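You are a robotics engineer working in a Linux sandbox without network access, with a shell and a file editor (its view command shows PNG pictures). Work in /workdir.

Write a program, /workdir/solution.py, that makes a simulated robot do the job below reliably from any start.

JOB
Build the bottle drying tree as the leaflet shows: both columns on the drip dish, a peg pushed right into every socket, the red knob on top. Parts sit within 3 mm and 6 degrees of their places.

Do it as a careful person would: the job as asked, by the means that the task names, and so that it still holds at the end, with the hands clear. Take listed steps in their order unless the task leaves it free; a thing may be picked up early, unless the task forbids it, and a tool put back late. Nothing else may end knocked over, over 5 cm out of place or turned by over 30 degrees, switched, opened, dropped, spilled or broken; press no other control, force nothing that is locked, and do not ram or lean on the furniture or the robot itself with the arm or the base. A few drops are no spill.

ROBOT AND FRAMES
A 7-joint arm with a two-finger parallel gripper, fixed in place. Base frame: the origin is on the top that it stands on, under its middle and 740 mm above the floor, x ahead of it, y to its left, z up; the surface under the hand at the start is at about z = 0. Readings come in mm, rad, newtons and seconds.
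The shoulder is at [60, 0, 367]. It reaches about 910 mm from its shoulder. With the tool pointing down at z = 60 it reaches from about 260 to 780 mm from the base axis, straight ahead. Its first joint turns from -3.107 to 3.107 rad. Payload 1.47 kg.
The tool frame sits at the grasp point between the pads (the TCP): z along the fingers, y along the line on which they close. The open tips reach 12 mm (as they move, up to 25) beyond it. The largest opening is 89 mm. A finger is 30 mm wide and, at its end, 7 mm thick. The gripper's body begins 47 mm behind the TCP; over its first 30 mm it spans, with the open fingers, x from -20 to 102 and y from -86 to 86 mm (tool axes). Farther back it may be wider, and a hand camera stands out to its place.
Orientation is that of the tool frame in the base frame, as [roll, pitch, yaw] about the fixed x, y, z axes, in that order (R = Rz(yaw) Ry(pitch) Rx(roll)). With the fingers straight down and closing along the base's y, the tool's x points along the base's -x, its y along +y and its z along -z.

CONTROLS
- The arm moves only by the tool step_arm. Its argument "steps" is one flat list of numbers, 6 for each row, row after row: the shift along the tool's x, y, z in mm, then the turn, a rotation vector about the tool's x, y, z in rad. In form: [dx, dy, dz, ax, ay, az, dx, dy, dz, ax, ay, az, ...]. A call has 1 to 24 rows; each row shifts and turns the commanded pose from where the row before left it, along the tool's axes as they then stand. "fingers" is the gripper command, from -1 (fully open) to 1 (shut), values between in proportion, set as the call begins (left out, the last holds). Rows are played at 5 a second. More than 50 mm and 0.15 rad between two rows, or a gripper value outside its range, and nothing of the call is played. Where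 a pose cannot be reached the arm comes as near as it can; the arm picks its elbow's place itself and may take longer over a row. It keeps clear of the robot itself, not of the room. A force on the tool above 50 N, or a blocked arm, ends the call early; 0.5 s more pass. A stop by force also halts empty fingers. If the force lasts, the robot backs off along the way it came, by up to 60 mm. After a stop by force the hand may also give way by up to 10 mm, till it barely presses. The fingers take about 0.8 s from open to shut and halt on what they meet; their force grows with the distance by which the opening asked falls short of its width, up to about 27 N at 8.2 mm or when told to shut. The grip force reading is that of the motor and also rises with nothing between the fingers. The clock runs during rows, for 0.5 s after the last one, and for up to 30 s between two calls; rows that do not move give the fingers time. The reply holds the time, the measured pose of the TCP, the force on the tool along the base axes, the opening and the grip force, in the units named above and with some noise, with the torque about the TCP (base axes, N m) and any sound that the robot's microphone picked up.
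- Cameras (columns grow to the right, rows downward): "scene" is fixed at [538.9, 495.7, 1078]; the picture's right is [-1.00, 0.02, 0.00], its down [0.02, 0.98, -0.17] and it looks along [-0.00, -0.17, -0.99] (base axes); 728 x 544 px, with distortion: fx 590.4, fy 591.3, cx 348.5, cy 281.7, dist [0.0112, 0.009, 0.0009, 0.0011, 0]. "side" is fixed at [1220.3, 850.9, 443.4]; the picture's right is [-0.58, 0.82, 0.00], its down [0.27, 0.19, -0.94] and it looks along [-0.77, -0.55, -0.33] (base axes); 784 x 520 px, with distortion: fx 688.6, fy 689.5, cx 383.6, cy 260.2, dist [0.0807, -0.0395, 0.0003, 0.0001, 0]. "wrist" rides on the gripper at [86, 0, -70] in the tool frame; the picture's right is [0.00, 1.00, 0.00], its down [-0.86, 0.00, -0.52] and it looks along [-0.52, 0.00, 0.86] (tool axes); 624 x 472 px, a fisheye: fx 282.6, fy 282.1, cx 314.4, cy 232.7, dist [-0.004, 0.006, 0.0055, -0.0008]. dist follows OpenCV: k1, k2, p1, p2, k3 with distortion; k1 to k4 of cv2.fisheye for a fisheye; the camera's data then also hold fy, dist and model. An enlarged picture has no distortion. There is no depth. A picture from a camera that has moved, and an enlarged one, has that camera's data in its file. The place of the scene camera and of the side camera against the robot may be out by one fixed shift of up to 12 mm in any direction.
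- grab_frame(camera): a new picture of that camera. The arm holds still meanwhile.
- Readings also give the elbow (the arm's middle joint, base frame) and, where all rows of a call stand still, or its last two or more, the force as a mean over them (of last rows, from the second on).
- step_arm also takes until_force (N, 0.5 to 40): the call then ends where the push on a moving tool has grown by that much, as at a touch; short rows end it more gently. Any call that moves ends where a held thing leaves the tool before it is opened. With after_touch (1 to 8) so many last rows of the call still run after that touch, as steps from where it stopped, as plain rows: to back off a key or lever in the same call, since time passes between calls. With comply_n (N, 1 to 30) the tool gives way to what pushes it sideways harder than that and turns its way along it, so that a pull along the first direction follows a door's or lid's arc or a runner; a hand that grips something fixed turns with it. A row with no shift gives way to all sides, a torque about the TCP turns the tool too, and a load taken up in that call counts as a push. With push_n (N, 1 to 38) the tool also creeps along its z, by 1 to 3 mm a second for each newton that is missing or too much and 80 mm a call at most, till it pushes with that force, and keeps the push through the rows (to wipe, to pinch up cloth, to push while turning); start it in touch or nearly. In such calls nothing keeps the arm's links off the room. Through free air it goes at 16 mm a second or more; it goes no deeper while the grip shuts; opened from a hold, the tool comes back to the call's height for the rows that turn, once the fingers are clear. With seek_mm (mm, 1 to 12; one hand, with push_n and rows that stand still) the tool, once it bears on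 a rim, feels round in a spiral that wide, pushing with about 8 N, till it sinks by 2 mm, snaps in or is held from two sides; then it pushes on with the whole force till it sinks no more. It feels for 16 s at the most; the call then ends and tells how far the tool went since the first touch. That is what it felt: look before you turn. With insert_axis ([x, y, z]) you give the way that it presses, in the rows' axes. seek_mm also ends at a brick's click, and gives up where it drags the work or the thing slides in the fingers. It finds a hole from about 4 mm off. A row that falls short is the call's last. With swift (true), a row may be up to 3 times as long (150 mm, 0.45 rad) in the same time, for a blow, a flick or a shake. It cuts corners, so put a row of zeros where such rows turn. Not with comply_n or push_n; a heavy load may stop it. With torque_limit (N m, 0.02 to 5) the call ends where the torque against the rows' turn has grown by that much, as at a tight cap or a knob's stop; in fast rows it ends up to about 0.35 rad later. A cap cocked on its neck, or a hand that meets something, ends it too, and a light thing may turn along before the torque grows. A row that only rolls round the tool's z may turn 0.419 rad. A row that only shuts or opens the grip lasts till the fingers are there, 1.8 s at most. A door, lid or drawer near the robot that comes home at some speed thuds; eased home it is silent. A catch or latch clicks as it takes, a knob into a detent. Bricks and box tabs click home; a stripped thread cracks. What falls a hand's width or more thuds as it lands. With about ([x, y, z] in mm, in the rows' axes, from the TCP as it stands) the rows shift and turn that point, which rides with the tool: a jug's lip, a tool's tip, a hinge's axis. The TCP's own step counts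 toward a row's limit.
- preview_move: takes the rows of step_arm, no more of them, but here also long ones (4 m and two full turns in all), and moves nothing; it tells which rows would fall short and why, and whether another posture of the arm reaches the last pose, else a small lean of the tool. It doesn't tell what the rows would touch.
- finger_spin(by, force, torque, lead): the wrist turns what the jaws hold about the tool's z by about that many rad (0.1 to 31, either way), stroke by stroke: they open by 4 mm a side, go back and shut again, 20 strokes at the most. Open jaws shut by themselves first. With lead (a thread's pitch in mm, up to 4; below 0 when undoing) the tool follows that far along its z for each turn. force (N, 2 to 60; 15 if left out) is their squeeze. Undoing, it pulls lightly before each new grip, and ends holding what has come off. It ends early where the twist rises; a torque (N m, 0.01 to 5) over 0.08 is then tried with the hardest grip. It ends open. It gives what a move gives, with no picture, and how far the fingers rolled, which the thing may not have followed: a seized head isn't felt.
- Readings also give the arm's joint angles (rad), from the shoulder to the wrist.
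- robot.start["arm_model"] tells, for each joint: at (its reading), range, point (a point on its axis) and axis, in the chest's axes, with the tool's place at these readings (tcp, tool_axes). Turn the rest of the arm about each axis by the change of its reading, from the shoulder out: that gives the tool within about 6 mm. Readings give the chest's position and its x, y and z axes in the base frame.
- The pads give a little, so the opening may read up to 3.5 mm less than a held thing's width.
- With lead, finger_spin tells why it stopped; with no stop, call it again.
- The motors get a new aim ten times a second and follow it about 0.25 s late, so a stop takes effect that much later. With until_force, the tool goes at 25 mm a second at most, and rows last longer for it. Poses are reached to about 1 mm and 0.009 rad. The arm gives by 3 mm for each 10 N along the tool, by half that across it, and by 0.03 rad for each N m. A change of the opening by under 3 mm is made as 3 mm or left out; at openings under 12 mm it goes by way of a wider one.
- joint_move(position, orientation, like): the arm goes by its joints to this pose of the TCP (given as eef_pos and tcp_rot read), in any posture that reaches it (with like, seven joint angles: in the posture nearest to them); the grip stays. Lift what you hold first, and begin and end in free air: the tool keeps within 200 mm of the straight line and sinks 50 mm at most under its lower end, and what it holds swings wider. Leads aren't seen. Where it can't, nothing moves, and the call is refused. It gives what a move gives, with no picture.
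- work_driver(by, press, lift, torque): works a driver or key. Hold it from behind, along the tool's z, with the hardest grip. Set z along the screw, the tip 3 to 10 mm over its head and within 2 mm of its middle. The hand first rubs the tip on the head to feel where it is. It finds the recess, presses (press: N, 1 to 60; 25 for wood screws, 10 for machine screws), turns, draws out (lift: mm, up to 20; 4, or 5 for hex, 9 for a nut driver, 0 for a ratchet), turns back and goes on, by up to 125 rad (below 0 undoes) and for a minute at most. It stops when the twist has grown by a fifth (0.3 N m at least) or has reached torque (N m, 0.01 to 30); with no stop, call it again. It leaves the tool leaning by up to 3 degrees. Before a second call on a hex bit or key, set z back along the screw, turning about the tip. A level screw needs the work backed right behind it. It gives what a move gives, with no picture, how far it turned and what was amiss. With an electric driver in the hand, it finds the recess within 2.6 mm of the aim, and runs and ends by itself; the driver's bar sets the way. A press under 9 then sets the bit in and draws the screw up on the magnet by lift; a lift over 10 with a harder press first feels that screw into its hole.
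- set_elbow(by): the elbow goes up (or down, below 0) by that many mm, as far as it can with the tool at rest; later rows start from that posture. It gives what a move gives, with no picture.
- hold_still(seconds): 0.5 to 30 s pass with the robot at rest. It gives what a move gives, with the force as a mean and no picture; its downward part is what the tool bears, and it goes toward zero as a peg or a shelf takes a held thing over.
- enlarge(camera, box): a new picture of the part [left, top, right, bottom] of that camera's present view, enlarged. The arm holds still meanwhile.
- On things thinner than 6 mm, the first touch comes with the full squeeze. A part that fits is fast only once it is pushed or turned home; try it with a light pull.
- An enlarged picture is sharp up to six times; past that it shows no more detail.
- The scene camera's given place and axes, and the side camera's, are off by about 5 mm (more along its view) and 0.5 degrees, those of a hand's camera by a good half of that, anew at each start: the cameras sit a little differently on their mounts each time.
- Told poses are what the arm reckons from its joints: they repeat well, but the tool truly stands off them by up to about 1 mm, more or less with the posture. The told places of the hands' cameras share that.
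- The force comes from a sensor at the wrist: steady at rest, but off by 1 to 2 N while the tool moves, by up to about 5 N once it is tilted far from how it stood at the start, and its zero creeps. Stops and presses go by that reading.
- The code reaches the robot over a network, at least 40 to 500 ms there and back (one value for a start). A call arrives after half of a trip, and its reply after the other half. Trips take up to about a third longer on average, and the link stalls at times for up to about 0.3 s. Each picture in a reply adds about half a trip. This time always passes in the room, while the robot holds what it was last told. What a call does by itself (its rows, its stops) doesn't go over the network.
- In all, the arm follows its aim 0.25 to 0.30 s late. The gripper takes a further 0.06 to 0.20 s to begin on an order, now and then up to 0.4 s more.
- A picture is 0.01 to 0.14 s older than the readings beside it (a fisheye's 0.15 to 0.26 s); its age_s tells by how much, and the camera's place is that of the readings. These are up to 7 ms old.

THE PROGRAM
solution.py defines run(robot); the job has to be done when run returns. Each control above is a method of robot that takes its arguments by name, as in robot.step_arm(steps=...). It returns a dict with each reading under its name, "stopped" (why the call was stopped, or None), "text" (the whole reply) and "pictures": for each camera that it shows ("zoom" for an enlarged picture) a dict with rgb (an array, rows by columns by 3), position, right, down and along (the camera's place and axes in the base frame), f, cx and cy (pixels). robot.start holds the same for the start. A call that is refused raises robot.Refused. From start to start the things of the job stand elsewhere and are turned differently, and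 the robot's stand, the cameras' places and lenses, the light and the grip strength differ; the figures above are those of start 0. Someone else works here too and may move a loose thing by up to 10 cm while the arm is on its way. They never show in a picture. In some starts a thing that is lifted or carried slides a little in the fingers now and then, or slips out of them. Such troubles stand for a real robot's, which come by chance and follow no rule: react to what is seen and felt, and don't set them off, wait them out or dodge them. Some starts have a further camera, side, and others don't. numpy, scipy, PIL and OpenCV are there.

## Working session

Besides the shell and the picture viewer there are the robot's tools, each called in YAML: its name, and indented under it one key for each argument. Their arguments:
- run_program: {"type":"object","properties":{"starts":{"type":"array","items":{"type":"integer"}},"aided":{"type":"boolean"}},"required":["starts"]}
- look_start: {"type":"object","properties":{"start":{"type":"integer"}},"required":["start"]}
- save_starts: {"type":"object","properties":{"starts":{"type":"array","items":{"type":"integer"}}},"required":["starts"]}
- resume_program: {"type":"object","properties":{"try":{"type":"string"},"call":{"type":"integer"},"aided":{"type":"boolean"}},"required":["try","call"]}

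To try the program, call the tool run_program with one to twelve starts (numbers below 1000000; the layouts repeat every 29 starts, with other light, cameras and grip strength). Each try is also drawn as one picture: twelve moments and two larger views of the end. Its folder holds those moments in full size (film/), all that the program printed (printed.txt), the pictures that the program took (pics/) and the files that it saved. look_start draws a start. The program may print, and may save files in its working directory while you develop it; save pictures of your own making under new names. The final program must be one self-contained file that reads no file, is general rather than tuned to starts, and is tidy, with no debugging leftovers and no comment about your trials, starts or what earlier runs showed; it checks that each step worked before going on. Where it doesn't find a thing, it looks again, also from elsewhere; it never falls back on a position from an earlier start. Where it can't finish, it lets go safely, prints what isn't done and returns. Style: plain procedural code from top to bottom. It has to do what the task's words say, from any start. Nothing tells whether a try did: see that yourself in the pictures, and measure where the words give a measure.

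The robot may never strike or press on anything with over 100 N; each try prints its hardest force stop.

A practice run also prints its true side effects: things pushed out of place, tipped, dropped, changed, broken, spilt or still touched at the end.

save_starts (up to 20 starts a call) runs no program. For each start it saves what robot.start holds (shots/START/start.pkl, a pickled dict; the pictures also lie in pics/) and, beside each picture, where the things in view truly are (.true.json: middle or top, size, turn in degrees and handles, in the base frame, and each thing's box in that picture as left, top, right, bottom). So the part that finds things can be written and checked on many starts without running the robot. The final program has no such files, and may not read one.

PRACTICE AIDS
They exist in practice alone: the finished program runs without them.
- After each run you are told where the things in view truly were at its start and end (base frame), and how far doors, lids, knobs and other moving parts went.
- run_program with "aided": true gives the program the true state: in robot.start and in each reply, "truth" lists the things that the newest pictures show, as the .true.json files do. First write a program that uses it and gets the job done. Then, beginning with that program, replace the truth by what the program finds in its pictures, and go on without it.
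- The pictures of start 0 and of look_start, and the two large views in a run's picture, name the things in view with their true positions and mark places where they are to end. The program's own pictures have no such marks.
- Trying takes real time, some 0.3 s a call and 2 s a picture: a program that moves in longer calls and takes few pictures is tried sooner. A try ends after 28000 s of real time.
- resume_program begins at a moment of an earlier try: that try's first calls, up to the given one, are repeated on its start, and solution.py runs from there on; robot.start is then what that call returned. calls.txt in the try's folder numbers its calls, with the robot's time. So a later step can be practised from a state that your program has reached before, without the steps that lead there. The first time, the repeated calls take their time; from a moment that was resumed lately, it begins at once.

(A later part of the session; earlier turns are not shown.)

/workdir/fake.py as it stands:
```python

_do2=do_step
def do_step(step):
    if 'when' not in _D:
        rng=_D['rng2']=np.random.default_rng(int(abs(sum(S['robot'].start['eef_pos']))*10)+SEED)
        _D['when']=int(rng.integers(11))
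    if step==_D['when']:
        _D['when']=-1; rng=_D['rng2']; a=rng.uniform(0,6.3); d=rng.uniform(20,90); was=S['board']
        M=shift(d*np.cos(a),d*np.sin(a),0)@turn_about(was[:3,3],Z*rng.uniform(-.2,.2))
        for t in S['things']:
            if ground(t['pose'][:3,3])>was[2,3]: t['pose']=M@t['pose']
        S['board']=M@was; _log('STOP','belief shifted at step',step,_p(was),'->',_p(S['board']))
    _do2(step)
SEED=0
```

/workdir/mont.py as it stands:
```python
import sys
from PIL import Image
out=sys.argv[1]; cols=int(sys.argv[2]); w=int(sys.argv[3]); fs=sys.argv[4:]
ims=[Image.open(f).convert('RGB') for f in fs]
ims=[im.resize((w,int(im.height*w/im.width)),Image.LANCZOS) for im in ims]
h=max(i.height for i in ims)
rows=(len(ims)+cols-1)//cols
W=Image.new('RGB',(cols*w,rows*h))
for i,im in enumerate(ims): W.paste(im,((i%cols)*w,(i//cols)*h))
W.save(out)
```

run_program:
  starts: [0,4,6,9,12,14,15,17,20,24]

```text
start 0: the program ran to its end; ended at 1534 s after 546 calls; force stops 0; side effects: none; picture: runs/022_start0/film.png
truly, at the start (base frame, mm): drip dish middle [532.0, 263.0, 45.0], turned -179.0 degrees; green column middle [861.0, 337.0, 70.0], turned 78.0 degrees; white peg middle [696.0, 345.0, 62.0], turned -179.0 degrees; white peg middle [696.0, 299.0, 62.0], turned -179.0 degrees; white peg middle [697.0, 253.0, 62.0], turned -179.0 degrees; white peg middle [697.0, 207.0, 62.0], turned -179.0 degrees; green column middle [242.0, 403.0, 58.0], turned 38.0 degrees; white peg middle [366.0, 342.0, 62.0], turned -179.0 degrees; white peg middle [366.0, 296.0, 62.0], turned -179.0 degrees; white peg middle [367.0, 250.0, 62.0], turned -179.0 degrees; white peg middle [367.0, 204.0, 62.0], turned -179.0 degrees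; red top knob middle [263.0, 200.0, 43.0], turned -68.0 degrees; leaflet middle [538.0, -105.0, 133.0], turned 179.0 degrees; tree board middle [532.0, 208.0, 17.0], turned -179.0 degrees
truly, at the end (base frame, mm): drip dish middle [532.0, 263.0, 45.0], turned -179.0 degrees; green column middle [532.0, 264.0, 200.0], turned -134.0 degrees; white peg middle [598.0, -1.0, 6.0], turned -95.0 degrees; white peg middle [492.0, 222.0, 211.0], turned -10.0 degrees; white peg middle [491.0, 304.0, 211.0], turned -132.0 degrees; white peg middle [572.0, 305.0, 211.0], turned 135.0 degrees; green column middle [532.0, 263.0, 110.0], turned 1.0 degrees; white peg middle [532.0, 206.0, 120.0], turned 76.0 degrees; white peg middle [474.0, 263.0, 120.0], turned 166.0 degrees; white peg middle [531.0, 321.0, 121.0], turned 138.0 degrees; white peg middle [589.0, 264.0, 120.0], turned 82.0 degrees; red top knob middle [263.0, 200.0, 43.0], turned -68.0 degrees
[28] STOP forced drop step 0 [240.  404.5  85.6] t0.2 h90 y38.1
Trouble: the column slipped out of the fingers.
[141] STOP forced drop step 5 [829.9 299.6  93.7] t5.2 h41 y87.3
Trouble: the column slipped out of the fingers.
[239] STOP forced drop step 9 [671.5 295.9 123.3] t12.3 h-25 y-23.4
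Trouble: the peg slipped out of the fingers.
Trouble: the peg is not where it was.
Trouble: a peg is nowhere to be seen.
Trouble: a peg is nowhere to be seen.
Trouble: a peg is nowhere to be seen.
Trouble: a peg is nowhere to be seen.
Not done: peg, knob.
[546] end; cpu 828

start 4: the program ran to its end; ended at 624 s after 352 calls; force stops 0; side effects: none; picture: runs/022_start4/film.png
truly, at the start (base frame, mm): drip dish middle [499.0, 311.0, 45.0], turned 178.0 degrees; green column middle [763.0, 409.0, 70.0], turned 66.0 degrees; white peg middle [666.0, 385.0, 62.0], turned 178.0 degrees; white peg middle [665.0, 339.0, 62.0], turned 178.0 degrees; white peg middle [663.0, 293.0, 62.0], turned 178.0 degrees; white peg middle [661.0, 247.0, 62.0], turned 178.0 degrees; green column middle [239.0, 388.0, 70.0], turned 125.0 degrees; white peg middle [337.0, 397.0, 62.0], turned 178.0 degrees; white peg middle [335.0, 351.0, 62.0], turned 178.0 degrees; white peg middle [333.0, 305.0, 62.0], turned 178.0 degrees; white peg middle [332.0, 259.0, 62.0], turned 178.0 degrees; red top knob middle [237.0, 214.0, 43.0], turned -62.0 degrees; tree board middle [497.0, 256.0, 17.0], turned 178.0 degrees
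truly, at the end (base frame, mm): drip dish middle [499.0, 311.0, 45.0], turned 178.0 degrees; green column middle [498.0, 311.0, 200.0], turned 43.0 degrees; white peg middle [540.0, 351.0, 211.0], turned 134.0 degrees; white peg middle [538.0, 270.0, 211.0], turned 134.0 degrees; white peg middle [456.0, 272.0, 210.0], turned -55.0 degrees; white peg middle [458.0, 353.0, 210.0], turned -128.0 degrees; green column middle [498.0, 311.0, 110.0], turned 88.0 degrees; white peg middle [496.0, 254.0, 121.0], turned 91.0 degrees; white peg middle [441.0, 313.0, 120.0], turned -141.0 degrees; white peg middle [500.0, 369.0, 120.0], turned -77.0 degrees; white peg middle [556.0, 309.0, 120.0], turned 115.0 degrees; red top knob middle [260.0, 273.0, 30.0], turned 96.0 degrees
[28] STOP forced drop step 0 [240.6 390.6  79.5] t0.7 h132 y34.6
Trouble: the column slipped out of the fingers.
[64] STOP forced drop step 1 [332.7 262.8 116. ] t0.5 h-98 y-1.8
Trouble: the peg slipped out of the fingers.
[82] STOP step_arm stopped in row 2: the held thing left the tool; the commanded pose is now the measured one
Trouble: the peg slipped out of the fingers.
[181] STOP forced drop step 5 [747.3 409.7  79.6] t0.9 h14 y64.0
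Trouble: the column slipped out of the fingers.
[305] STOP forced drop step 10 [240.1 217.   80.7] t0.2 h-175 y19.6
Trouble: the knob slipped out of the fingers.
Trouble: there is no clear way for the arm.
Trouble: there is no clear way for the arm.
Trouble: there is no clear way for the arm.
Trouble: there is no clear way for the arm.
Not done: knob.
[352] end; cpu 97

start 6: the program ran to its end; ended at 688 s after 384 calls; force stops 0; side effects: none; picture: runs/022_start6/film.png
truly, at the start (base frame, mm): drip dish middle [462.0, 307.0, 45.0], turned 179.0 degrees; green column middle [781.0, 437.0, 58.0], turned -48.0 degrees; white peg middle [629.0, 382.0, 62.0], turned 179.0 degrees; white peg middle [628.0, 336.0, 62.0], turned 179.0 degrees; white peg middle [627.0, 290.0, 62.0], turned 179.0 degrees; white peg middle [626.0, 244.0, 62.0], turned 179.0 degrees; green column middle [216.0, 381.0, 70.0], turned 84.0 degrees; white peg middle [299.0, 391.0, 62.0], turned 179.0 degrees; white peg middle [298.0, 345.0, 62.0], turned 179.0 degrees; white peg middle [297.0, 299.0, 62.0], turned 179.0 degrees; white peg middle [296.0, 253.0, 62.0], turned 179.0 degrees; red top knob middle [196.0, 217.0, 43.0], turned 101.0 degrees
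truly, at the end (base frame, mm): drip dish middle [462.0, 307.0, 45.0], turned 179.0 degrees; green column middle [463.0, 307.0, 200.0], turned -46.0 degrees; white peg middle [421.0, 267.0, 211.0], turned -60.0 degrees; white peg middle [423.0, 348.0, 211.0], turned -134.0 degrees; white peg middle [505.0, 346.0, 210.0], turned 107.0 degrees; white peg middle [503.0, 265.0, 210.0], turned 148.0 degrees; green column middle [462.0, 307.0, 110.0], turned 89.0 degrees; white peg middle [520.0, 305.0, 120.0], turned -100.0 degrees; white peg middle [461.0, 249.0, 121.0], turned 89.0 degrees; white peg middle [405.0, 308.0, 120.0], turned -118.0 degrees; white peg middle [464.0, 364.0, 120.0], turned 152.0 degrees; red top knob middle [463.0, 307.0, 263.0], turned 88.0 degrees
truly, parts that move: cheese mill presser slides from 0 (shut) to 38 (open) mm: -0 at the start, -0 to -0 on the way, -0 at the end
[28] STOP forced drop step 0 [215.8 380.7 148.1] t0.3 h34 y84.6
Trouble: the column slipped out of the fingers.
[120] STOP forced drop step 4 [317.  407.2  60.1] t3.7 h2 y-5.6
Trouble: the peg slipped out of the fingers.
[162] STOP forced drop step 5 [687.2 366.3 118.5] t13.2 h80 y79.4
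Trouble: the column slipped out of the fingers.
[302] STOP forced drop step 10 [198.7 222.2 114.3] t0.2 h113 y39.9
Trouble: the knob slipped out of the fingers.
The tree is built.
[384] end; cpu 51

start 9: the program ran to its end; ended at 1421 s after 519 calls; force stops 0; side effects: none; picture: runs/022_start9/film.png
truly, at the start (base frame, mm): drip dish middle [530.0, 310.0, 45.0], turned -180.0 degrees; green column middle [813.0, 397.0, 70.0], turned -163.0 degrees; white peg middle [695.0, 390.0, 62.0], turned -180.0 degrees; white peg middle [695.0, 344.0, 62.0], turned -180.0 degrees; white peg middle [695.0, 298.0, 62.0], turned -180.0 degrees; white peg middle [695.0, 252.0, 62.0], turned -180.0 degrees; green column middle [310.0, 506.0, 40.0], turned -173.0 degrees; white peg middle [365.0, 390.0, 62.0], turned -180.0 degrees; white peg middle [365.0, 344.0, 62.0], turned -180.0 degrees; white peg middle [365.0, 298.0, 62.0], turned -180.0 degrees; white peg middle [365.0, 252.0, 62.0], turned -180.0 degrees; red top knob middle [271.0, 267.0, 43.0], turned 117.0 degrees; leaflet middle [503.0, -47.0, 133.0], turned 180.0 degrees; spinner crank middle [558.0, -345.0, 282.0], turned to -0.0 degrees (shut 0.0, open 360.0); spinner lid middle [510.0, -347.0, 243.0], turned to -0.0 degrees (shut 0.0, open 95.0); salad spinner middle [510.0, -337.0, 174.0], turned 0.0 degrees
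truly, at the end (base frame, mm): drip dish middle [530.0, 310.0, 45.0], turned -180.0 degrees; green column middle [529.0, 310.0, 200.0], turned -134.0 degrees; white peg middle [695.0, 390.0, 62.0], turned -180.0 degrees; white peg middle [695.0, 344.0, 62.0], turned -180.0 degrees; white peg middle [686.0, 289.0, 72.0], turned 169.0 degrees; white peg middle [570.0, 351.0, 210.0], turned 127.0 degrees; green column middle [530.0, 310.0, 110.0], turned 90.0 degrees; white peg middle [530.0, 253.0, 121.0], turned 68.0 degrees; white peg middle [472.0, 310.0, 121.0], turned 167.0 degrees; white peg middle [529.0, 368.0, 120.0], turned 154.0 degrees; white peg middle [587.0, 311.0, 120.0], turned -165.0 degrees; red top knob middle [271.0, 267.0, 43.0], turned 117.0 degrees; leaflet middle [503.0, -47.0, 133.0], turned 180.0 degrees; cheese mill lid middle [200.0, -296.0, 383.0], turned to -0.0 degrees (shut 0.0, open 100.0)
truly, parts that move: spinner crank turns from 0 (shut) to 360 (open) degrees: -0 at the start, -0 to -0 on the way, -0 at the end; spinner lid turns from 0 (shut) to 95 (open) degrees: -0 at the start, -0 to -0 on the way, -0 at the end; cheese mill lid turns from 0 (shut) to 100 (open) degrees: -0 at the start, -0 to -0 on the way, -0 at the end
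[28] STOP forced drop step 0 [379.2 462.6  48.9] t40.4 h59 y121.6
Trouble: the column slipped out of the fingers.
[160] STOP forced drop step 5 [793.6 408.6  63.5] t2.8 h3 y13.3
Trouble: the column slipped out of the fingers.
[216] STOP forced drop step 7 [701.1 302.6  79. ] t0.3 h-159 y0.2
Trouble: the peg slipped out of the fingers.
Trouble: the peg is not where it was.
Trouble: the peg is not where it was.
Trouble: the peg is not where it was.
Trouble: the peg is not where it was.
Not done: peg, peg, peg, knob.
[519] end; cpu 796

start 12: the program ran to its end; ended at 257 s after 165 calls; force stops 0; side effects: none; picture: runs/022_start12/film.png
truly, at the start (base frame, mm): drip dish middle [469.0, 277.0, 45.0], turned -178.0 degrees; green column middle [731.0, 436.0, 58.0], turned 113.0 degrees; white peg middle [631.0, 362.0, 62.0], turned -178.0 degrees; white peg middle [633.0, 316.0, 62.0], turned -178.0 degrees; white peg middle [634.0, 270.0, 62.0], turned -178.0 degrees; white peg middle [635.0, 224.0, 62.0], turned -178.0 degrees; green column middle [164.0, 491.0, 40.0], turned 53.0 degrees; white peg middle [301.0, 352.0, 62.0], turned -178.0 degrees; white peg middle [303.0, 306.0, 62.0], turned -178.0 degrees; white peg middle [304.0, 261.0, 62.0], turned -178.0 degrees; white peg middle [305.0, 215.0, 62.0], turned -178.0 degrees; red top knob middle [235.0, 236.0, 43.0], turned -178.0 degrees; leaflet middle [559.0, -92.0, 133.0], turned -177.0 degrees; tree board middle [470.0, 222.0, 17.0], turned -178.0 degrees
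truly, at the end (base frame, mm): drip dish middle [469.0, 277.0, 45.0], turned -178.0 degrees; green column middle [790.0, 571.0, 29.0], turned 166.0 degrees; white peg middle [631.0, 362.0, 62.0], turned -178.0 degrees; white peg middle [633.0, 316.0, 62.0], turned -178.0 degrees; white peg middle [634.0, 270.0, 62.0], turned -178.0 degrees; white peg middle [635.0, 224.0, 62.0], turned -178.0 degrees; green column middle [469.0, 277.0, 110.0], turned -88.0 degrees; white peg middle [470.0, 220.0, 121.0], turned 88.0 degrees; white peg middle [411.0, 276.0, 121.0], turned -128.0 degrees; white peg middle [467.0, 335.0, 120.0], turned -170.0 degrees; white peg middle [526.0, 279.0, 120.0], turned -97.0 degrees; red top knob middle [235.0, 236.0, 43.0], turned -178.0 degrees
[28] STOP forced drop step 0 [196.1 443.8  47.1] t62.4 h117 y-176.8
Trouble: the column slipped out of the fingers.
[142] STOP forced drop step 5 [716.3 432.6  61.4] t0.4 h4 y25.7
Trouble: the column slipped out of the fingers.
Trouble: no grip on the column will do.
Trouble: no grip on the column will do.
Trouble: no grip on the column will do.
Trouble: no grip on the column will do.
Not done: column, peg, peg, peg, peg, knob.
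[165] end; cpu 18

start 14: the program ran to its end; ended at 812 s after 418 calls; force stops 0; side effects: none; picture: runs/022_start14/film.png
truly, at the start (base frame, mm): drip dish middle [587.0, 127.0, 45.0], turned 179.0 degrees; green column middle [870.0, 213.0, 70.0], turned 137.0 degrees; white peg middle [754.0, 202.0, 62.0], turned 179.0 degrees; white peg middle [752.0, 156.0, 62.0], turned 179.0 degrees; white peg middle [751.0, 110.0, 62.0], turned 179.0 degrees; white peg middle [750.0, 64.0, 62.0], turned 179.0 degrees; green column middle [318.0, 233.0, 70.0], turned 96.0 degrees; white peg middle [424.0, 211.0, 62.0], turned 179.0 degrees; white peg middle [423.0, 165.0, 62.0], turned 179.0 degrees; white peg middle [421.0, 119.0, 62.0], turned 179.0 degrees; white peg middle [420.0, 73.0, 62.0], turned 179.0 degrees; red top knob middle [357.0, 16.0, 43.0], turned -108.0 degrees; tree board middle [585.0, 72.0, 17.0], turned 179.0 degrees
truly, at the end (base frame, mm): drip dish middle [587.0, 127.0, 45.0], turned 179.0 degrees; green column middle [586.0, 127.0, 200.0], turned -136.0 degrees; white peg middle [626.0, 85.0, 210.0], turned 92.0 degrees; white peg middle [545.0, 87.0, 210.0], turned 2.0 degrees; white peg middle [547.0, 169.0, 210.0], turned -145.0 degrees; white peg middle [628.0, 167.0, 210.0], turned 142.0 degrees; green column middle [586.0, 127.0, 110.0], turned 88.0 degrees; white peg middle [585.0, 69.0, 120.0], turned 103.0 degrees; white peg middle [529.0, 128.0, 121.0], turned 126.0 degrees; white peg middle [588.0, 184.0, 120.0], turned -173.0 degrees; white peg middle [644.0, 125.0, 121.0], turned 123.0 degrees; red top knob middle [587.0, 127.0, 263.0], turned -92.0 degrees
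[25] STOP forced drop step 0 [317.7 232.3 147.3] t0.1 h-11 y6.4
Trouble: the column slipped out of the fingers.
[135] STOP forced drop step 5 [862.7 193.9  57.7] t3.8 h54 y50.0
Trouble: the column slipped out of the fingers.
[177] STOP forced drop step 6 [751.9  64.9  81.5] t0.2 h-126 y-1.3
Trouble: the peg slipped out of the fingers.
Trouble: the peg is not where it was.
[345] STOP forced drop step 10 [355.9  16.6 207.8] t0.3 h-106 y40.1
Trouble: the knob slipped out of the fingers.
The tree is built.
[418] end; cpu 193

start 15: the program ran to its end; ended at 276 s after 159 calls; force stops 0; side effects: none; picture: runs/022_start15/film.png
truly, at the start (base frame, mm): drip dish middle [512.0, 312.0, 45.0], turned -178.0 degrees; green column middle [761.0, 396.0, 70.0], turned -11.0 degrees; white peg middle [673.0, 399.0, 62.0], turned -178.0 degrees; white peg middle [675.0, 353.0, 62.0], turned -178.0 degrees; white peg middle [677.0, 307.0, 62.0], turned -178.0 degrees; white peg middle [679.0, 261.0, 62.0], turned -178.0 degrees; green column middle [218.0, 547.0, 29.0], turned 43.0 degrees; white peg middle [344.0, 386.0, 62.0], turned -178.0 degrees; white peg middle [345.0, 340.0, 62.0], turned -178.0 degrees; white peg middle [347.0, 294.0, 62.0], turned -178.0 degrees; white peg middle [349.0, 248.0, 62.0], turned -178.0 degrees; red top knob middle [214.0, 263.0, 43.0], turned 164.0 degrees; tree board middle [514.0, 257.0, 17.0], turned -178.0 degrees
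truly, at the end (base frame, mm): drip dish middle [512.0, 312.0, 45.0], turned -178.0 degrees; green column middle [761.0, 396.0, 70.0], turned -11.0 degrees; white peg middle [673.0, 399.0, 62.0], turned -178.0 degrees; white peg middle [675.0, 353.0, 62.0], turned -178.0 degrees; white peg middle [677.0, 307.0, 62.0], turned -178.0 degrees; white peg middle [679.0, 261.0, 62.0], turned -178.0 degrees; green column middle [512.0, 313.0, 110.0], turned -178.0 degrees; white peg middle [344.0, 386.0, 62.0], turned -178.0 degrees; white peg middle [345.0, 340.0, 62.0], turned -178.0 degrees; white peg middle [347.0, 294.0, 62.0], turned -178.0 degrees; white peg middle [393.0, 309.0, 18.0], turned 169.0 degrees; red top knob middle [214.0, 263.0, 43.0], turned 164.0 degrees; cheese mill presser middle [200.0, -275.0, 352.0], slid to -0.0 (shut 0.0, open 38.0); leaflet middle [518.0, -59.0, 133.0], turned 178.0 degrees; cheese mill lid middle [200.0, -296.0, 383.0], turned to -0.0 degrees (shut 0.0, open 100.0)
truly, parts that move: cheese mill presser slides from 0 (shut) to 38 (open) mm: -0 at the start, -0 to -0 on the way, -0 at the end; cheese mill lid turns from 0 (shut) to 100 (open) degrees: -0 at the start, -0 to -0 on the way, -0 at the end
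[28] STOP forced drop step 0 [238.3 498.3 121.2] t112.9 h111 y-137.6
Trouble: the column slipped out of the fingers.
[43] STOP step_arm stopped in row 3: the held thing left the tool; the commanded pose is now the measured one
Trouble: the column slipped out of the fingers.
[72] STOP forced drop step 1 [347.4 248.  149.2] t0.6 h-46 y2.0
Trouble: the peg slipped out of the fingers.
Trouble: the fingers did not get the peg.
Trouble: the hand met something on its way to the peg.
Trouble: the hand met something on its way to the peg.
Trouble: the hand met something on its way to the peg.
Trouble: the fingers did not get the peg.
Trouble: the hand met something on its way to the peg.
Not done: peg, peg, peg, peg, column, peg, peg, peg, peg, knob.
[159] end; cpu 41

start 17: the program ran to its end; ended at 574 s after 377 calls; force stops 0; side effects: none; picture: runs/022_start17/film.png
truly, at the start (base frame, mm): drip dish middle [509.0, 262.0, 45.0], turned 180.0 degrees; green column middle [847.0, 356.0, 70.0], turned 136.0 degrees; white peg middle [674.0, 341.0, 62.0], turned 180.0 degrees; white peg middle [674.0, 295.0, 62.0], turned 180.0 degrees; white peg middle [674.0, 249.0, 62.0], turned 180.0 degrees; white peg middle [674.0, 203.0, 62.0], turned 180.0 degrees; green column middle [241.0, 358.0, 70.0], turned -69.0 degrees; white peg middle [344.0, 343.0, 62.0], turned 180.0 degrees; white peg middle [344.0, 297.0, 62.0], turned 180.0 degrees; white peg middle [344.0, 251.0, 62.0], turned 180.0 degrees; white peg middle [344.0, 205.0, 62.0], turned 180.0 degrees; red top knob middle [268.0, 184.0, 43.0], turned 71.0 degrees; tree board middle [509.0, 207.0, 17.0], turned 180.0 degrees
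truly, at the end (base frame, mm): drip dish middle [509.0, 262.0, 45.0], turned 180.0 degrees; green column middle [509.0, 262.0, 200.0], turned 135.0 degrees; white peg middle [550.0, 222.0, 210.0], turned 72.0 degrees; white peg middle [468.0, 221.0, 210.0], turned 127.0 degrees; white peg middle [468.0, 302.0, 211.0], turned -137.0 degrees; white peg middle [549.0, 303.0, 211.0], turned 136.0 degrees; green column middle [509.0, 262.0, 110.0], turned -90.0 degrees; white peg middle [509.0, 319.0, 120.0], turned -153.0 degrees; white peg middle [567.0, 262.0, 120.0], turned 99.0 degrees; white peg middle [509.0, 204.0, 121.0], turned 96.0 degrees; white peg middle [451.0, 262.0, 120.0], turned -117.0 degrees; red top knob middle [509.0, 262.0, 263.0], turned 90.0 degrees
truly, parts that move: cheese mill presser slides from 0 (shut) to 38 (open) mm: -0 at the start, -0 to -0 on the way, -0 at the end; cheese mill lid turns from 0 (shut) to 100 (open) degrees: -0 at the start, -0 to -0 on the way, -0 at the end; cheese mill crank turns from 0 (shut) to 360 (open) degrees: -0 at the start, -0 to -0 on the way, -0 at the end
[27] STOP forced drop step 0 [241.9 356.9 147. ] t0.0 h89 y21.3
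Trouble: the column slipped out of the fingers.
[35] STOP refused joint_move it found no way there; nothing moved
[108] STOP forced drop step 3 [374.  288.   93.4] t4.6 h153 y-2.3
Trouble: the peg slipped out of the fingers.
Trouble: the fingers did not get the peg.
Trouble: the fingers did not get the peg.
[195] STOP forced drop step 5 [747.7 239.6 118.3] t26.9 h45 y69.1
Trouble: the column slipped out of the fingers.
[315] STOP forced drop step 10 [273.3 185.8  81.1] t0.8 h151 y-0.1
Trouble: the knob slipped out of the fingers.
The tree is built.
[377] end; cpu 43

start 20: the program ran to its end; ended at 289 s after 185 calls; force stops 0; side effects: none; picture: runs/022_start20/film.png
truly, at the start (base frame, mm): drip dish middle [540.0, 262.0, 45.0], turned 179.0 degrees; green column middle [755.0, 423.0, 58.0], turned 31.0 degrees; white peg middle [707.0, 339.0, 62.0], turned 179.0 degrees; white peg middle [706.0, 293.0, 62.0], turned 179.0 degrees; white peg middle [705.0, 247.0, 62.0], turned 179.0 degrees; white peg middle [704.0, 201.0, 62.0], turned 179.0 degrees; green column middle [287.0, 341.0, 70.0], turned -164.0 degrees; white peg middle [377.0, 346.0, 62.0], turned 179.0 degrees; white peg middle [376.0, 300.0, 62.0], turned 179.0 degrees; white peg middle [375.0, 254.0, 62.0], turned 179.0 degrees; white peg middle [374.0, 208.0, 62.0], turned 179.0 degrees; red top knob middle [277.0, 159.0, 43.0], turned 47.0 degrees; leaflet middle [518.0, -107.0, 133.0], turned 178.0 degrees; spinner lid middle [510.0, -397.0, 243.0], turned to -0.0 degrees (shut 0.0, open 95.0); spinner crank middle [558.0, -395.0, 282.0], turned to -0.0 degrees (shut 0.0, open 360.0); cheese dish middle [300.0, -335.0, 140.0], turned 0.0 degrees
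truly, at the end (base frame, mm): drip dish middle [540.0, 262.0, 45.0], turned 179.0 degrees; green column middle [816.0, 513.0, 29.0], turned -47.0 degrees; white peg middle [707.0, 339.0, 62.0], turned 179.0 degrees; white peg middle [706.0, 293.0, 62.0], turned 179.0 degrees; white peg middle [705.0, 247.0, 62.0], turned 179.0 degrees; white peg middle [704.0, 201.0, 62.0], turned 179.0 degrees; green column middle [540.0, 263.0, 110.0], turned 179.0 degrees; white peg middle [539.0, 205.0, 121.0], turned 71.0 degrees; white peg middle [483.0, 264.0, 120.0], turned 164.0 degrees; white peg middle [542.0, 320.0, 120.0], turned 47.0 degrees; white peg middle [598.0, 261.0, 121.0], turned 85.0 degrees; red top knob middle [277.0, 159.0, 43.0], turned 47.0 degrees; leaflet middle [518.0, -107.0, 133.0], turned 178.0 degrees
truly, parts that move: spinner lid turns from 0 (shut) to 95 (open) degrees: -0 at the start, -0 to -0 on the way, -0 at the end; spinner crank turns from 0 (shut) to 360 (open) degrees: -0 at the start, -0 to -0 on the way, -0 at the end; cheese mill crank turns from 0 (shut) to 360 (open) degrees: -0 at the start, -0 to -0 on the way, -0 at the end
[25] STOP forced drop step 0 [286.6 341.7 147.9] t0.2 h88 y16.0
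Trouble: the column slipped out of the fingers.
[79] STOP forced drop step 2 [378.2 259.4  82.5] t0.9 h-83 y-1.5
Trouble: the peg slipped out of the fingers.
[162] STOP forced drop step 5 [746.2 415.5  62.2] t0.0 h-82 y32.4
Trouble: the column slipped out of the fingers.
Trouble: no grip on the column will do.
Trouble: no grip on the column will do.
Trouble: no grip on the column will do.
Trouble: no grip on the column will do.
Not done: column, peg, peg, peg, peg, knob.
[185] end; cpu 31

start 24: the program ran to its end; ended at 401 s after 198 calls; force stops 0; side effects: bt peg1 on the floor; picture: runs/022_start24/film.png
truly, at the start (base frame, mm): drip dish middle [479.0, 247.0, 45.0], turned 0.0 degrees; green column middle [219.0, 14.0, 29.0], turned -171.0 degrees; white peg middle [314.0, 168.0, 62.0], turned 0.0 degrees; white peg middle [314.0, 214.0, 62.0], turned 0.0 degrees; white peg middle [314.0, 260.0, 62.0], turned 0.0 degrees; white peg middle [314.0, 306.0, 62.0], turned 0.0 degrees; green column middle [745.0, 93.0, 58.0], turned 64.0 degrees; white peg middle [644.0, 166.0, 62.0], turned 0.0 degrees; white peg middle [644.0, 212.0, 62.0], turned 0.0 degrees; white peg middle [644.0, 258.0, 62.0], turned 0.0 degrees; white peg middle [644.0, 304.0, 62.0], turned 0.0 degrees; red top knob middle [743.0, 292.0, 43.0], turned -116.0 degrees; tree board middle [479.0, 302.0, 17.0], turned 0.0 degrees; leaflet middle [507.0, 595.0, 133.0], turned -3.0 degrees
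truly, at the end (base frame, mm): drip dish middle [479.0, 247.0, 45.0], turned 0.0 degrees; green column middle [479.0, 247.0, 110.0], turned 90.0 degrees; white peg middle [422.0, 248.0, 120.0], turned 63.0 degrees; white peg middle [400.0, -171.0, -734.0], turned -128.0 degrees; white peg middle [314.0, 260.0, 62.0], turned 0.0 degrees; white peg middle [314.0, 306.0, 62.0], turned 0.0 degrees; green column middle [745.0, 93.0, 58.0], turned 64.0 degrees; white peg middle [644.0, 166.0, 62.0], turned 0.0 degrees; white peg middle [644.0, 212.0, 62.0], turned 0.0 degrees; white peg middle [644.0, 258.0, 62.0], turned 0.0 degrees; white peg middle [644.0, 304.0, 62.0], turned 0.0 degrees; red top knob middle [743.0, 292.0, 43.0], turned -116.0 degrees
truly, parts that move: spinner lid turns from 0 (shut) to 95 (open) degrees: -0 at the start, -0 to -0 on the way, -0 at the end; spinner crank turns from 0 (shut) to 360 (open) degrees: -0 at the start, -0 to -0 on the way, -0 at the end
[28] STOP forced drop step 0 [208.1  60.8  95.4] t115.4 h-48 y60.3
Trouble: the column slipped out of the fingers.
Trouble: there is no clear way for the arm.
[86] STOP forced drop step 2 [326.9 205.4  52.5] t3.5 h-28 y167.1
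Trouble: the peg slipped out of the fingers.
Trouble: the fingers did not get the peg.
Trouble: the fingers did not get the peg.
Trouble: the peg slipped out of the fingers.
Trouble: the peg is not where it was.
Trouble: the peg is not where it was.
Trouble: the peg is not where it was.
Trouble: the peg is not where it was.
Not done: peg, peg, peg, column, peg, peg, peg, peg, knob.
[198] end; cpu 120
```

```bash
cd /workdir; for s in 4 15 17 24; do echo == $s; grep -E "grip (peg|column) loose|TROUBLE|STOP" runs/022_start$s/log.txt | cut -c1-170 | head -24; done
```

```text
== 4
[17|20] grip column loose [237.5 387.9  12.1] t0.3 h-21 y34.7 cost0.1 w16+22 h105 lean0 -> goal 0.9s
[28|42] STOP forced drop step 0 [240.6 390.6  79.5] t0.7 h132 y34.6
[30|45] TROUBLE the column slipped out of the fingers
[33|47] grip column loose [236.1 384.6  12.1] t0.3 h-18 y35.0 cost0.1 w16+22 h105 lean0 -> goal 1.2s
[64|99] STOP forced drop step 1 [332.7 262.8 116. ] t0.5 h-98 y-1.8
[66|102] TROUBLE the peg slipped out of the fingers
[73|120] grip peg loose [427.6 256.1  37.7] t85.9 h176 y171.7 cost3.3 w12+22 h80 lean89 -> goal 0.1s
[76|125] grip peg loose [326.6 262.6  39.3] t85.7 h-3 y1.5 cost3.2 w12+22 h83 lean75 -> goal 0.1s
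[82|137] STOP step_arm stopped in row 2: the held thing left the tool; the commanded pose is now the measured one
[82|137] TROUBLE the peg slipped out of the fingers
[91|161] grip peg loose [318.6 261.9  30.3] t75.3 h-3 y-7.0 cost2.5 w12+22 h87 lean61 -> goal 0.1s
[95|166] grip peg loose [328.6 262.2  39.8] t84.8 h-4 y-13.1 cost2.7 w12+22 h83 lean75 -> goal 0.1s
[170|289] grip column loose [763.1 409.5  12.1] t0.3 h-30 y66.4 cost1.2 w36+22 h75 lean29 -> goal 0.3s
[181|307] STOP forced drop step 5 [747.3 409.7  79.6] t0.9 h14 y64.0
[183|310] TROUBLE the column slipped out of the fingers
[189|318] grip column loose [739.5 456.9  16.7] t66.6 h103 y171.5 cost5.2 w19+22 h47 lean67 -> goal 1.0s
[305|515] STOP forced drop step 10 [240.1 217.   80.7] t0.2 h-175 y19.6
[307|518] TROUBLE the knob slipped out of the fingers
[320|545] TROUBLE there is no clear way for the arm
[330|569] TROUBLE there is no clear way for the arm
[340|594] TROUBLE there is no clear way for the arm
[350|620] TROUBLE there is no clear way for the arm
== 15
[17|19] grip column loose [236.5 497.7  52.5] t113.2 h111 y-137.0 cost2.8 w36+22 h82 lean89 -> goal 0.1s
[28|42] STOP forced drop step 0 [238.3 498.3 121.2] t112.9 h111 y-137.6
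[30|45] TROUBLE the column slipped out of the fingers
[33|48] grip column loose [130.4 439.5  16.7] t66.6 h88 y155.6 cost0.8 w36+22 h75 lean39 -> goal 0.7s
[43|66] STOP step_arm stopped in row 3: the held thing left the tool; the commanded pose is now the measured one
[43|66] TROUBLE the column slipped out of the fingers
[46|69] grip column loose [151.8 459.8  16.7] t66.6 h91 y159.0 cost0.8 w36+22 h75 lean39 -> goal 0.6s
[72|117] STOP forced drop step 1 [347.4 248.  149.2] t0.6 h-46 y2.0
[74|120] TROUBLE the peg slipped out of the fingers
[85|149] grip peg loose [404.2 355.3  10.5] t84.7 h-101 y-98.4 cost4.5 w12+9 h110 lean46 -> goal 0.4s
[89|155] grip peg loose [404.7 356.4  18.5] t90.0 h-101 y-10.9 cost4.4 w12+9 h103 lean61 -> goal 0.4s
[99|171] TROUBLE the fingers did not get the peg
[103|177] grip peg loose [405.1 356.5  18.5] t90.1 h-101 y7.0 cost4.8 w12+9 h99 lean75 -> goal 0.4s
[110|190] TROUBLE the hand met something on its way to the peg
[114|195] grip peg loose [403.  356.8  19.7] t91.2 h-101 y67.4 cost7.8 w12+9 h89 lean61 -> goal 0.8s
[120|208] TROUBLE the hand met something on its way to the peg
[124|214] grip peg loose [401.8 358.   18.7] t89.9 h-101 y-34.4 cost7.8 w12+9 h99 lean75 -> goal 1.1s
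[131|228] TROUBLE the hand met something on its way to the peg
[135|233] grip peg loose [403.  357.9  19.9] t91.1 h-101 y66.5 cost10.6 w12+9 h103 lean61 -> goal 0.8s
[145|251] TROUBLE the fingers did not get the peg
[150|258] grip peg loose [402.2 358.3  18.5] t90.0 h-101 y-16.8 cost10.8 w12+9 h99 lean75 -> goal 1.0s
[157|272] TROUBLE the hand met something on its way to the peg
== 17
[17|19] grip column loose [241.1 358.6  12.2] t0.2 h62 y21.2 cost0.1 w16+22 h105 lean0 -> goal 0.9s
[27|37] STOP forced drop step 0 [241.9 356.9 147. ] t0.0 h89 y21.3
[29|40] TROUBLE the column slipped out of the fingers
[32|42] grip column loose [166.8 382.5  52.1] t112.9 h177 y-72.1 cost2.2 w36+22 h75 lean59 -> goal 0.2s
[35|46] STOP refused joint_move it found no way there; nothing moved
[108|157] STOP forced drop step 3 [374.  288.   93.4] t4.6 h153 y-2.3
[110|159] TROUBLE the peg slipped out of the fingers
[118|179] grip peg loose [374.  287.4  18.8] t89.4 h94 y94.9 cost3.2 w12+22 h103 lean61 -> goal 0.5s
[129|194] TROUBLE the fingers did not get the peg
[132|198] grip peg loose [374.1 287.9  19.1] t90.1 h94 y-92.8 cost3.8 w12+22 h103 lean61 -> goal 0.7s
[141|215] TROUBLE the fingers did not get the peg
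[144|220] grip peg loose [385.8 288.2  18.5] t90.8 h103 y-83.1 cost4.3 w12+9 h110 lean46 -> goal 0.4s
[147|224] grip peg loose [401.3 306.7  18.3] t90.1 h110 y-136.0 cost5.3 w12+22 h87 lean61 -> goal 0.5s
[184|280] grip column loose [848.3 355.2  12.2] t0.3 h55 y46.1 cost2.8 w16+22 h111 lean50 -> goal 0.1s
[195|298] STOP forced drop step 5 [747.7 239.6 118.3] t26.9 h45 y69.1
[197|300] TROUBLE the column slipped out of the fingers
[203|308] grip column loose [761.5 254.2  12.5] t0.3 h61 y69.3 cost0.7 w36+22 h75 lean20 -> goal 0.5s
[315|482] STOP forced drop step 10 [273.3 185.8  81.1] t0.8 h151 y-0.1
[317|484] TROUBLE the knob slipped out of the fingers
== 24
[17|21] grip column loose [191.1  60.1  52.5] t113.2 h-60 y51.5 cost2.1 w36+22 h75 lean80 -> goal 0.2s
[28|42] STOP forced drop step 0 [208.1  60.8  95.4] t115.4 h-48 y60.3
[30|45] TROUBLE the column slipped out of the fingers
[36|60] TROUBLE there is no clear way for the arm
[38|60] grip column loose [211.3  52.8  52.4] t113.3 h-37 y74.9 cost2.0 w36+22 h75 lean80 -> goal 0.2s
[86|141] STOP forced drop step 2 [326.9 205.4  52.5] t3.5 h-28 y167.1
[88|143] TROUBLE the peg slipped out of the fingers
[99|166] grip peg loose [427.5 135.2  18.6] t89.5 h140 y138.9 cost4.7 w12+9 h99 lean75 -> goal 0.3s
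[99|166] grip peg loose [351.1 199.8  19.6] t90.5 h-40 y138.9 cost4.3 w12+9 h110 lean46 -> goal 0.4s
[107|180] TROUBLE the fingers did not get the peg
[110|183] grip peg loose [351.3 199.5  18.6] t90.1 h-40 y133.3 cost4.6 w12+9 h110 lean46 -> goal 0.5s
[110|183] grip peg loose [428.  135.3  18.4] t89.9 h140 y133.3 cost4.7 w12+9 h99 lean75 -> goal 0.3s
[119|200] TROUBLE the fingers did not get the peg
[122|206] grip peg loose [350.6 199.9  18.2] t89.9 h-40 y-35.6 cost7.3 w12+9 h110 lean46 -> goal 1.1s
[122|206] grip peg loose [427.  135.5  18.4] t90.1 h140 y-35.6 cost4.8 w12+9 h99 lean75 -> goal 0.4s
[143|248] TROUBLE the peg slipped out of the fingers
[163|306] TROUBLE the peg is not where it was
[171|330] grip peg loose [598.8 501.6   4.1] t46.1 h-177 y180.0 cost2.4 w12+22 h87 lean61 -> goal 0.1s
[174|335] TROUBLE the peg is not where it was
[183|362] grip peg loose [602.6 506.1  11.5] t85.9 h-173 y-171.2 cost4.0 w12+9 h83 lean75 -> goal 0.3s
[186|368] TROUBLE the peg is not where it was
[197|398] TROUBLE the peg is not where it was
```

```bash
cd /workdir; sed -n '/forced drop step 10/,$p' runs/022_start4/log.txt | cut -c1-170 | head -24; echo; sed -n '/forced drop step 0/,$p' runs/022_start24/log.txt | cut -c1-170 | head -14;  echo; sed -n '/forced drop step 7/,$p' runs/022_start9/log.txt | grep -vE "fit peg wrist [0-9]+ 0\.[0-4]|offset" | cut -c1-150 | head -24
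```

```text
[305|515] STOP forced drop step 10 [240.1 217.   80.7] t0.2 h-175 y19.6
[307|518] TROUBLE the knob slipped out of the fingers
[310|519]   fit knob scene 310 0.67 [228.1 269.   30. ] t89.8 h7 y3.4 moved [ 0.4  1.7 -0.3] 3.4deg
[310|519]   fit knob scene 310 0.21 [288.3 272.7  30.3] t90.9 h-179 y1.4 moved [3.4 0.6 0. ] 1.1deg
[310|519]   fit knob scene 310 0.13 [228.7 281.   30.6] t89.7 h-20 y-16.8 moved [-0.1 -0.9  0.3] 0.5deg
[310|519]   fit knob scene 310 0.51 [228.5 270.8  36.3] t102.6 h3 y178.7 moved [ 0.5 -2.1 -1.4] 3.9deg
[310|519]   fit knob scene 310 0.61 [230.  268.9  28.8] t73.7 h11 y13.0 moved [-4.   0.9  0.9] 15.2deg
[310|519]   fit knob scene 310 0.45 [239.5 277.8  57.3] t134.2 h-9 y162.2 moved [-1.7 -3.7 -8.9] 8.5deg
[310|519]   fit knob scene 310 0.37 [276.7 274.1  21.6] t40.9 h174 y162.0 moved [ 4.2  3.6 -2.3] 7.7deg
[310|519]   fit knob scene 310 0.32 [278.4 283.7  55.8] t126.3 h-156 y17.1 moved [0.4 1.7 1.9] 8.0deg
[310|519]   fit knob scene 310 0.31 [287.8 271.9  26.7] t81.7 h178 y177.9 moved [ 3.6 -1.5 -3.3] 2.3deg
[310|519] ==== check
[313|525]   fit dish wrist 313 0.96 [498.9 311.6   0.3] t0.1 h123 y-2.1 moved [ 0.4  0.6 -0.1] 0.0deg
[313|525]   fit column wrist 313 0.82 [498.8 311.7  52.7] t0.3 h39 y-2.2 moved [-0.   0.1  0.4] 0.5deg
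[313|525]   offset column [-0.   0.1  0.4] 0.3deg
[313|525]   fit peg wrist 313 0.63 [524.7 310.8  83.6] t40.2 h-2 y-54.5 moved [ 0.3 -0.   0.8] 1.7deg
[313|525]   offset peg [-0.3 -0.   0.8] 1.7deg
[313|525]   fit peg wrist 313 0.61 [500.  337.9  83.8] t40.1 h87 y107.6 moved [0.1 0.6 1. ] 1.7deg
[313|525]   offset peg [-0.2 -0.1  1.2] 1.7deg
[313|525]   fit peg wrist 313 0.72 [473.2 312.7  83.4] t38.6 h177 y50.0 moved [-0.2 -0.1  0.5] 0.7deg
[313|525]   offset peg [-0.1  0.1  0.5] 0.7deg
[313|525]   fit peg wrist 313 0.75 [497.9 286.1  83.4] t38.5 h-91 y-91.0 moved [-0.1 -0.3  0.5] 0.7deg
[313|525]   offset peg [-0.1 -0.1  0.5] 0.7deg
[313|525]   fit column wrist 313 0.82 [498.9 312.2 143.6] t0.2 h99 y133.2 moved [-0.3  0.2  0.9] 0.3deg

[28|42] STOP forced drop step 0 [208.1  60.8  95.4] t115.4 h-48 y60.3
[30|45] TROUBLE the column slipped out of the fingers
[30|45]   no route [-0.44, 0.29, 0.15, 2.64, 0.62, 0.85, -0.3] [-0.47, -0.61, -0.0, 2.29, 0.0, 1.46, -0.0]
[31|48]   no route [-0.5, 0.25, 0.07, 2.7, 0.54, 0.87, -0.37] [-0.47, -0.61, -0.0, 2.29, 0.0, 1.46, -0.0]
[32|50]   no route [-0.56, 0.23, -0.01, 2.73, 0.44, 0.88, -0.43] [-0.47, -0.61, -0.0, 2.29, 0.0, 1.46, -0.0]
[33|53]   no route [-0.63, 0.22, -0.11, 2.74, 0.33, 0.89, -0.49] [-0.47, -0.61, -0.0, 2.29, 0.0, 1.46, -0.0]
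[34|56]   no route [-0.69, 0.22, -0.2, 2.74, 0.22, 0.9, -0.55] [-0.47, -0.61, -0.0, 2.29, 0.0, 1.46, -0.0]
[35|58] REACH step_arm
[35|58]   no route [-0.71, 0.23, -0.23, 2.73, 0.18, 0.91, -0.57] [-0.47, -0.61, -0.0, 2.29, 0.0, 1.46, -0.0]
[36|60] REACH step_arm
[36|60] TROUBLE there is no clear way for the arm
[38|60]   fit column scene 38 0.73 [211.8  52.8  53.5] t113.3 h-37 y74.9 moved [ 1.  -3.3  1.3] 3.4deg
[38|60]   fit column scene 38 0.18 [205.8  46.5  18.4] t68.5 h-26 y43.9 moved [-2.4 -2.1  1.4] 4.3deg
[38|60]   fit column scene 38 0.19 [283.8   9.6  52.5] t113.3 h157 y-91.2 moved [-2.  -3.   0.3] 3.0deg

[216|330] STOP forced drop step 7 [701.1 302.6  79. ] t0.3 h-159 y0.2
[218|333] TROUBLE the peg slipped out of the fingers
[235|385]   fit peg wrist 235 0.66 [356.3 308.4  55.6] t114.6 h88 y-90.0 moved [-8.5  0.6 -2.6] 1.7deg
[235|385]   fit peg wrist 235 0.59 [354.5 322.5  81.9] t134.4 h86 y-90.0 moved [-8.7  0.5 -3. ] 2.8deg
[250|443]   fit peg wrist 250 0.62 [685.7 285.5  19. ] t77.3 h88 y90.0 moved [-7.   3.   2.3] 1.7deg
[250|443]   fit peg wrist 250 0.60 [686.4 291.   24.6] t70.1 h87 y90.3 moved [-7.2  2.7  8.6] 5.7deg
[257|471]   fit peg wrist 257 0.67 [365.7 251.3  32.9] t0.8 h-146 y0.2 moved [-0.3 -0.2  1.7] 0.8deg
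[259|480]   fit peg wrist 259 0.53 [628.5 237.6  37.6] t102.0 h42 y-138.0 moved [-1.1  1.   0.1] 0.4deg
[259|480]   fit peg wrist 259 0.52 [635.5 243.6  58.3] t115.0 h43 y-138.0 moved [-0.7  0.7  0.1] 0.5deg
[259|480]   fit peg wrist 259 0.50 [656.  257.2  80.5] t133.2 h46 y-138.1 moved [ 7.3  2.6 -4.3] 3.5deg
[262|490]   fit peg wrist 262 1.00 [365.5 389.5  31.6] t0.3 h-23 y0.2 moved [ 0.1 -0.   0.3] 0.4deg
[274|534]   fit peg wrist 274 0.52 [656.1 251.6  93.2] t134.5 h50 y-132.0 moved [ 1.2 -0.5  8.3] 1.6deg
[276|543]   fit peg wrist 276 1.00 [365.4 297.9  31.3] t1.1 h140 y0.3 moved [-0.4  0.4  0.1] 1.1deg
[282|567]   fit peg wrist 282 0.71 [643.9 225.5  19.3] t91.3 h54 y-125.8 moved [-2.9 -2.1  2. ] 1.4deg
[282|567]   fit peg wrist 282 0.78 [647.1 231.8  39. ] t102.6 h54 y-126.0 moved [-2.6 -1.2  1.4] 0.6deg
[282|567]   fit peg wrist 282 0.56 [652.6 241.2  58. ] t115.2 h53 y-126.0 moved [-1.5  0.8 -0.2] 0.8deg
[282|567]   fit peg wrist 282 0.67 [661.5 256.4  85.5] t134.2 h51 y-126.0 moved [-1.2  2.2  0.7] 2.0deg
[282|567] ==== check
[284|576]   fit dish wrist 284 0.98 [528.2 309.1  -0.3] t0.0 h-158 y0.2 moved [-2.6 -0.6  0.3] 0.0deg
[284|576]   fit column wrist 284 0.69 [528.1 309.1  50.9] t0.5 h15 y0.4 moved [-0.1  0.1 -0.7] 0.6deg
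[284|576]   fit peg wrist 284 0.55 [554.2 309.3  81.8] t40.7 h1 y-0.0 moved [ 0.4 -0.   1. ] 2.0deg
[284|576]   fit peg wrist 284 0.50 [528.1 335.6  82.6] t40.1 h90 y-24.1 moved [-0.   0.9  1.6] 1.8deg
[284|576]   fit peg wrist 284 0.60 [502.1 308.9  82.2] t37.9 h179 y-0.3 moved [-0.7 -0.1  1. ] 0.5deg
[284|576]   fit peg wrist 284 0.77 [528.4 283.   82.1] t38.6 h-88 y-108.9 moved [-0.1 -0.7  1. ] 0.8deg
```

```bash
cd /workdir; sed -n '/forced drop step 10/,$p' runs/022_start4/log.txt | grep -vE "offset|fit (column|dish|knob)" | cut -c1-170 | sed -n 7,34p; python3 mont.py pics/a.png 3 500 runs/022_start4/ov_313.jpg $(ls runs/022_start9/ov_282.jpg runs/022_start15/ov_089.jpg runs/022_start24/ov_110.jpg runs/022_start4/ov_076.jpg) runs/022_start0/film/$(ls runs/022_start0/film | tail -1); ls runs/022_start0/film
```

```text
[313|525]   fit peg wrist 313 0.75 [497.9 286.1  83.4] t38.5 h-91 y-91.0 moved [-0.1 -0.3  0.5] 0.7deg
[313|525]   fit peg wrist 313 0.82 [481.4 330.8 174. ] t39.6 h132 y42.4 moved [-0.1 -0.1  0.3] 1.4deg
[313|525]   fit peg wrist 313 0.86 [480.5 295.  173.5] t38.1 h-137 y120.7 moved [ 0.2  0.2 -0.3] 0.2deg
[313|525]   fit peg wrist 313 0.81 [516.2 293.8 174. ] t39.3 h-46 y-47.5 moved [-0.1  0.   0.2] 1.3deg
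[313|525]   fit peg wrist 313 0.89 [517.4 329.7 174. ] t39.6 h43 y-46.8 moved [-0.1 -0.   0.3] 1.3deg
[313|525] ==== step 10 knob
[313|525] grip knob loose [228.1 269.1  30.3] t89.8 h7 y3.4 cost4.1 w36+22 h23 lean59 -> [592.5 138.   12.3] t0.0 h0 y-165.5 3.7s
[314|531]   no route [0.6, 0.47, 0.02, 1.32, -0.01, 1.35, 0.01] [0.72, 0.39, 0.0, 2.26, 0.35, 0.96, 0.34]
[315|534]   no route [0.6, 0.48, 0.02, 1.18, -0.01, 1.48, 0.01] [0.72, 0.39, 0.0, 2.26, 0.35, 0.96, 0.34]
[316|536]   no route [0.6, 0.54, 0.03, 0.96, -0.02, 1.64, 0.01] [0.72, 0.39, 0.0, 2.26, 0.35, 0.96, 0.34]
[317|539]   no route [0.61, 0.72, 0.03, 0.51, -0.02, 1.91, 0.01] [0.72, 0.39, 0.0, 2.26, 0.35, 0.96, 0.34]
[318|541]   no route [0.64, 0.63, 0.03, 0.57, -0.02, 1.95, 0.04] [0.72, 0.39, 0.0, 2.26, 0.35, 0.96, 0.34]
[319|543] REACH step_arm
[319|543]   no route [0.65, 0.72, 0.01, 0.38, -0.0, 2.04, 0.04] [0.72, 0.39, 0.0, 2.26, 0.35, 0.96, 0.34]
[320|545] REACH step_arm
[320|545] TROUBLE there is no clear way for the arm
[320|545] ==== check
[323|548]   fit peg wrist 323 0.63 [524.1 310.3  82.4] t40.2 h-2 y-54.5 moved [ 0.3 -0.1  0.9] 1.9deg
[323|548]   fit peg wrist 323 0.60 [499.4 337.4  82.5] t40.2 h88 y107.7 moved [0.1 0.6 1.1] 1.8deg
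[323|548]   fit peg wrist 323 0.75 [472.5 312.2  82.2] t38.7 h177 y50.0 moved [-0.4 -0.1  0.7] 0.7deg
[323|548]   fit peg wrist 323 0.70 [497.3 285.5  82.2] t38.4 h-91 y-91.0 moved [-0.1 -0.4  0.6] 0.7deg
[323|548]   fit peg wrist 323 0.83 [480.8 330.4 172.9] t39.7 h132 y42.4 moved [-0.1 -0.1  0.4] 1.4deg
[323|548]   fit peg wrist 323 0.88 [479.9 294.6 172.5] t38.0 h-137 y120.7 moved [ 0.1  0.1 -0.2] 0.2deg
[323|548]   fit peg wrist 323 0.78 [515.7 293.3 173. ] t39.2 h-46 y-47.1 moved [-0.1 -0.   0.3] 1.3deg
[323|548]   fit peg wrist 323 0.87 [516.9 329.4 172.9] t39.7 h43 y-46.8 moved [-0.   0.   0.4] 1.4deg
[323|548] ==== step 10 knob
[323|548] grip knob loose [228.1 269.1  30.3] t89.8 h7 y3.4 cost4.1 w36+22 h23 lean59 -> [592.  137.5  11.9] t0.0 h0 y-165.5 3.7s
[324|555]   no route [0.61, 0.47, 0.01, 1.32, -0.01, 1.35, 0.01] [0.72, 0.39, 0.0, 2.26, 0.35, 0.96, 0.34]
00_0s.png
01_44s.png
02_84s.png
03_135s.png
04_216s.png
05_326s.png
06_504s.png
07_641s.png
08_814s.png
09_1018s.png
10_1270s.png
11_1534s.png
```

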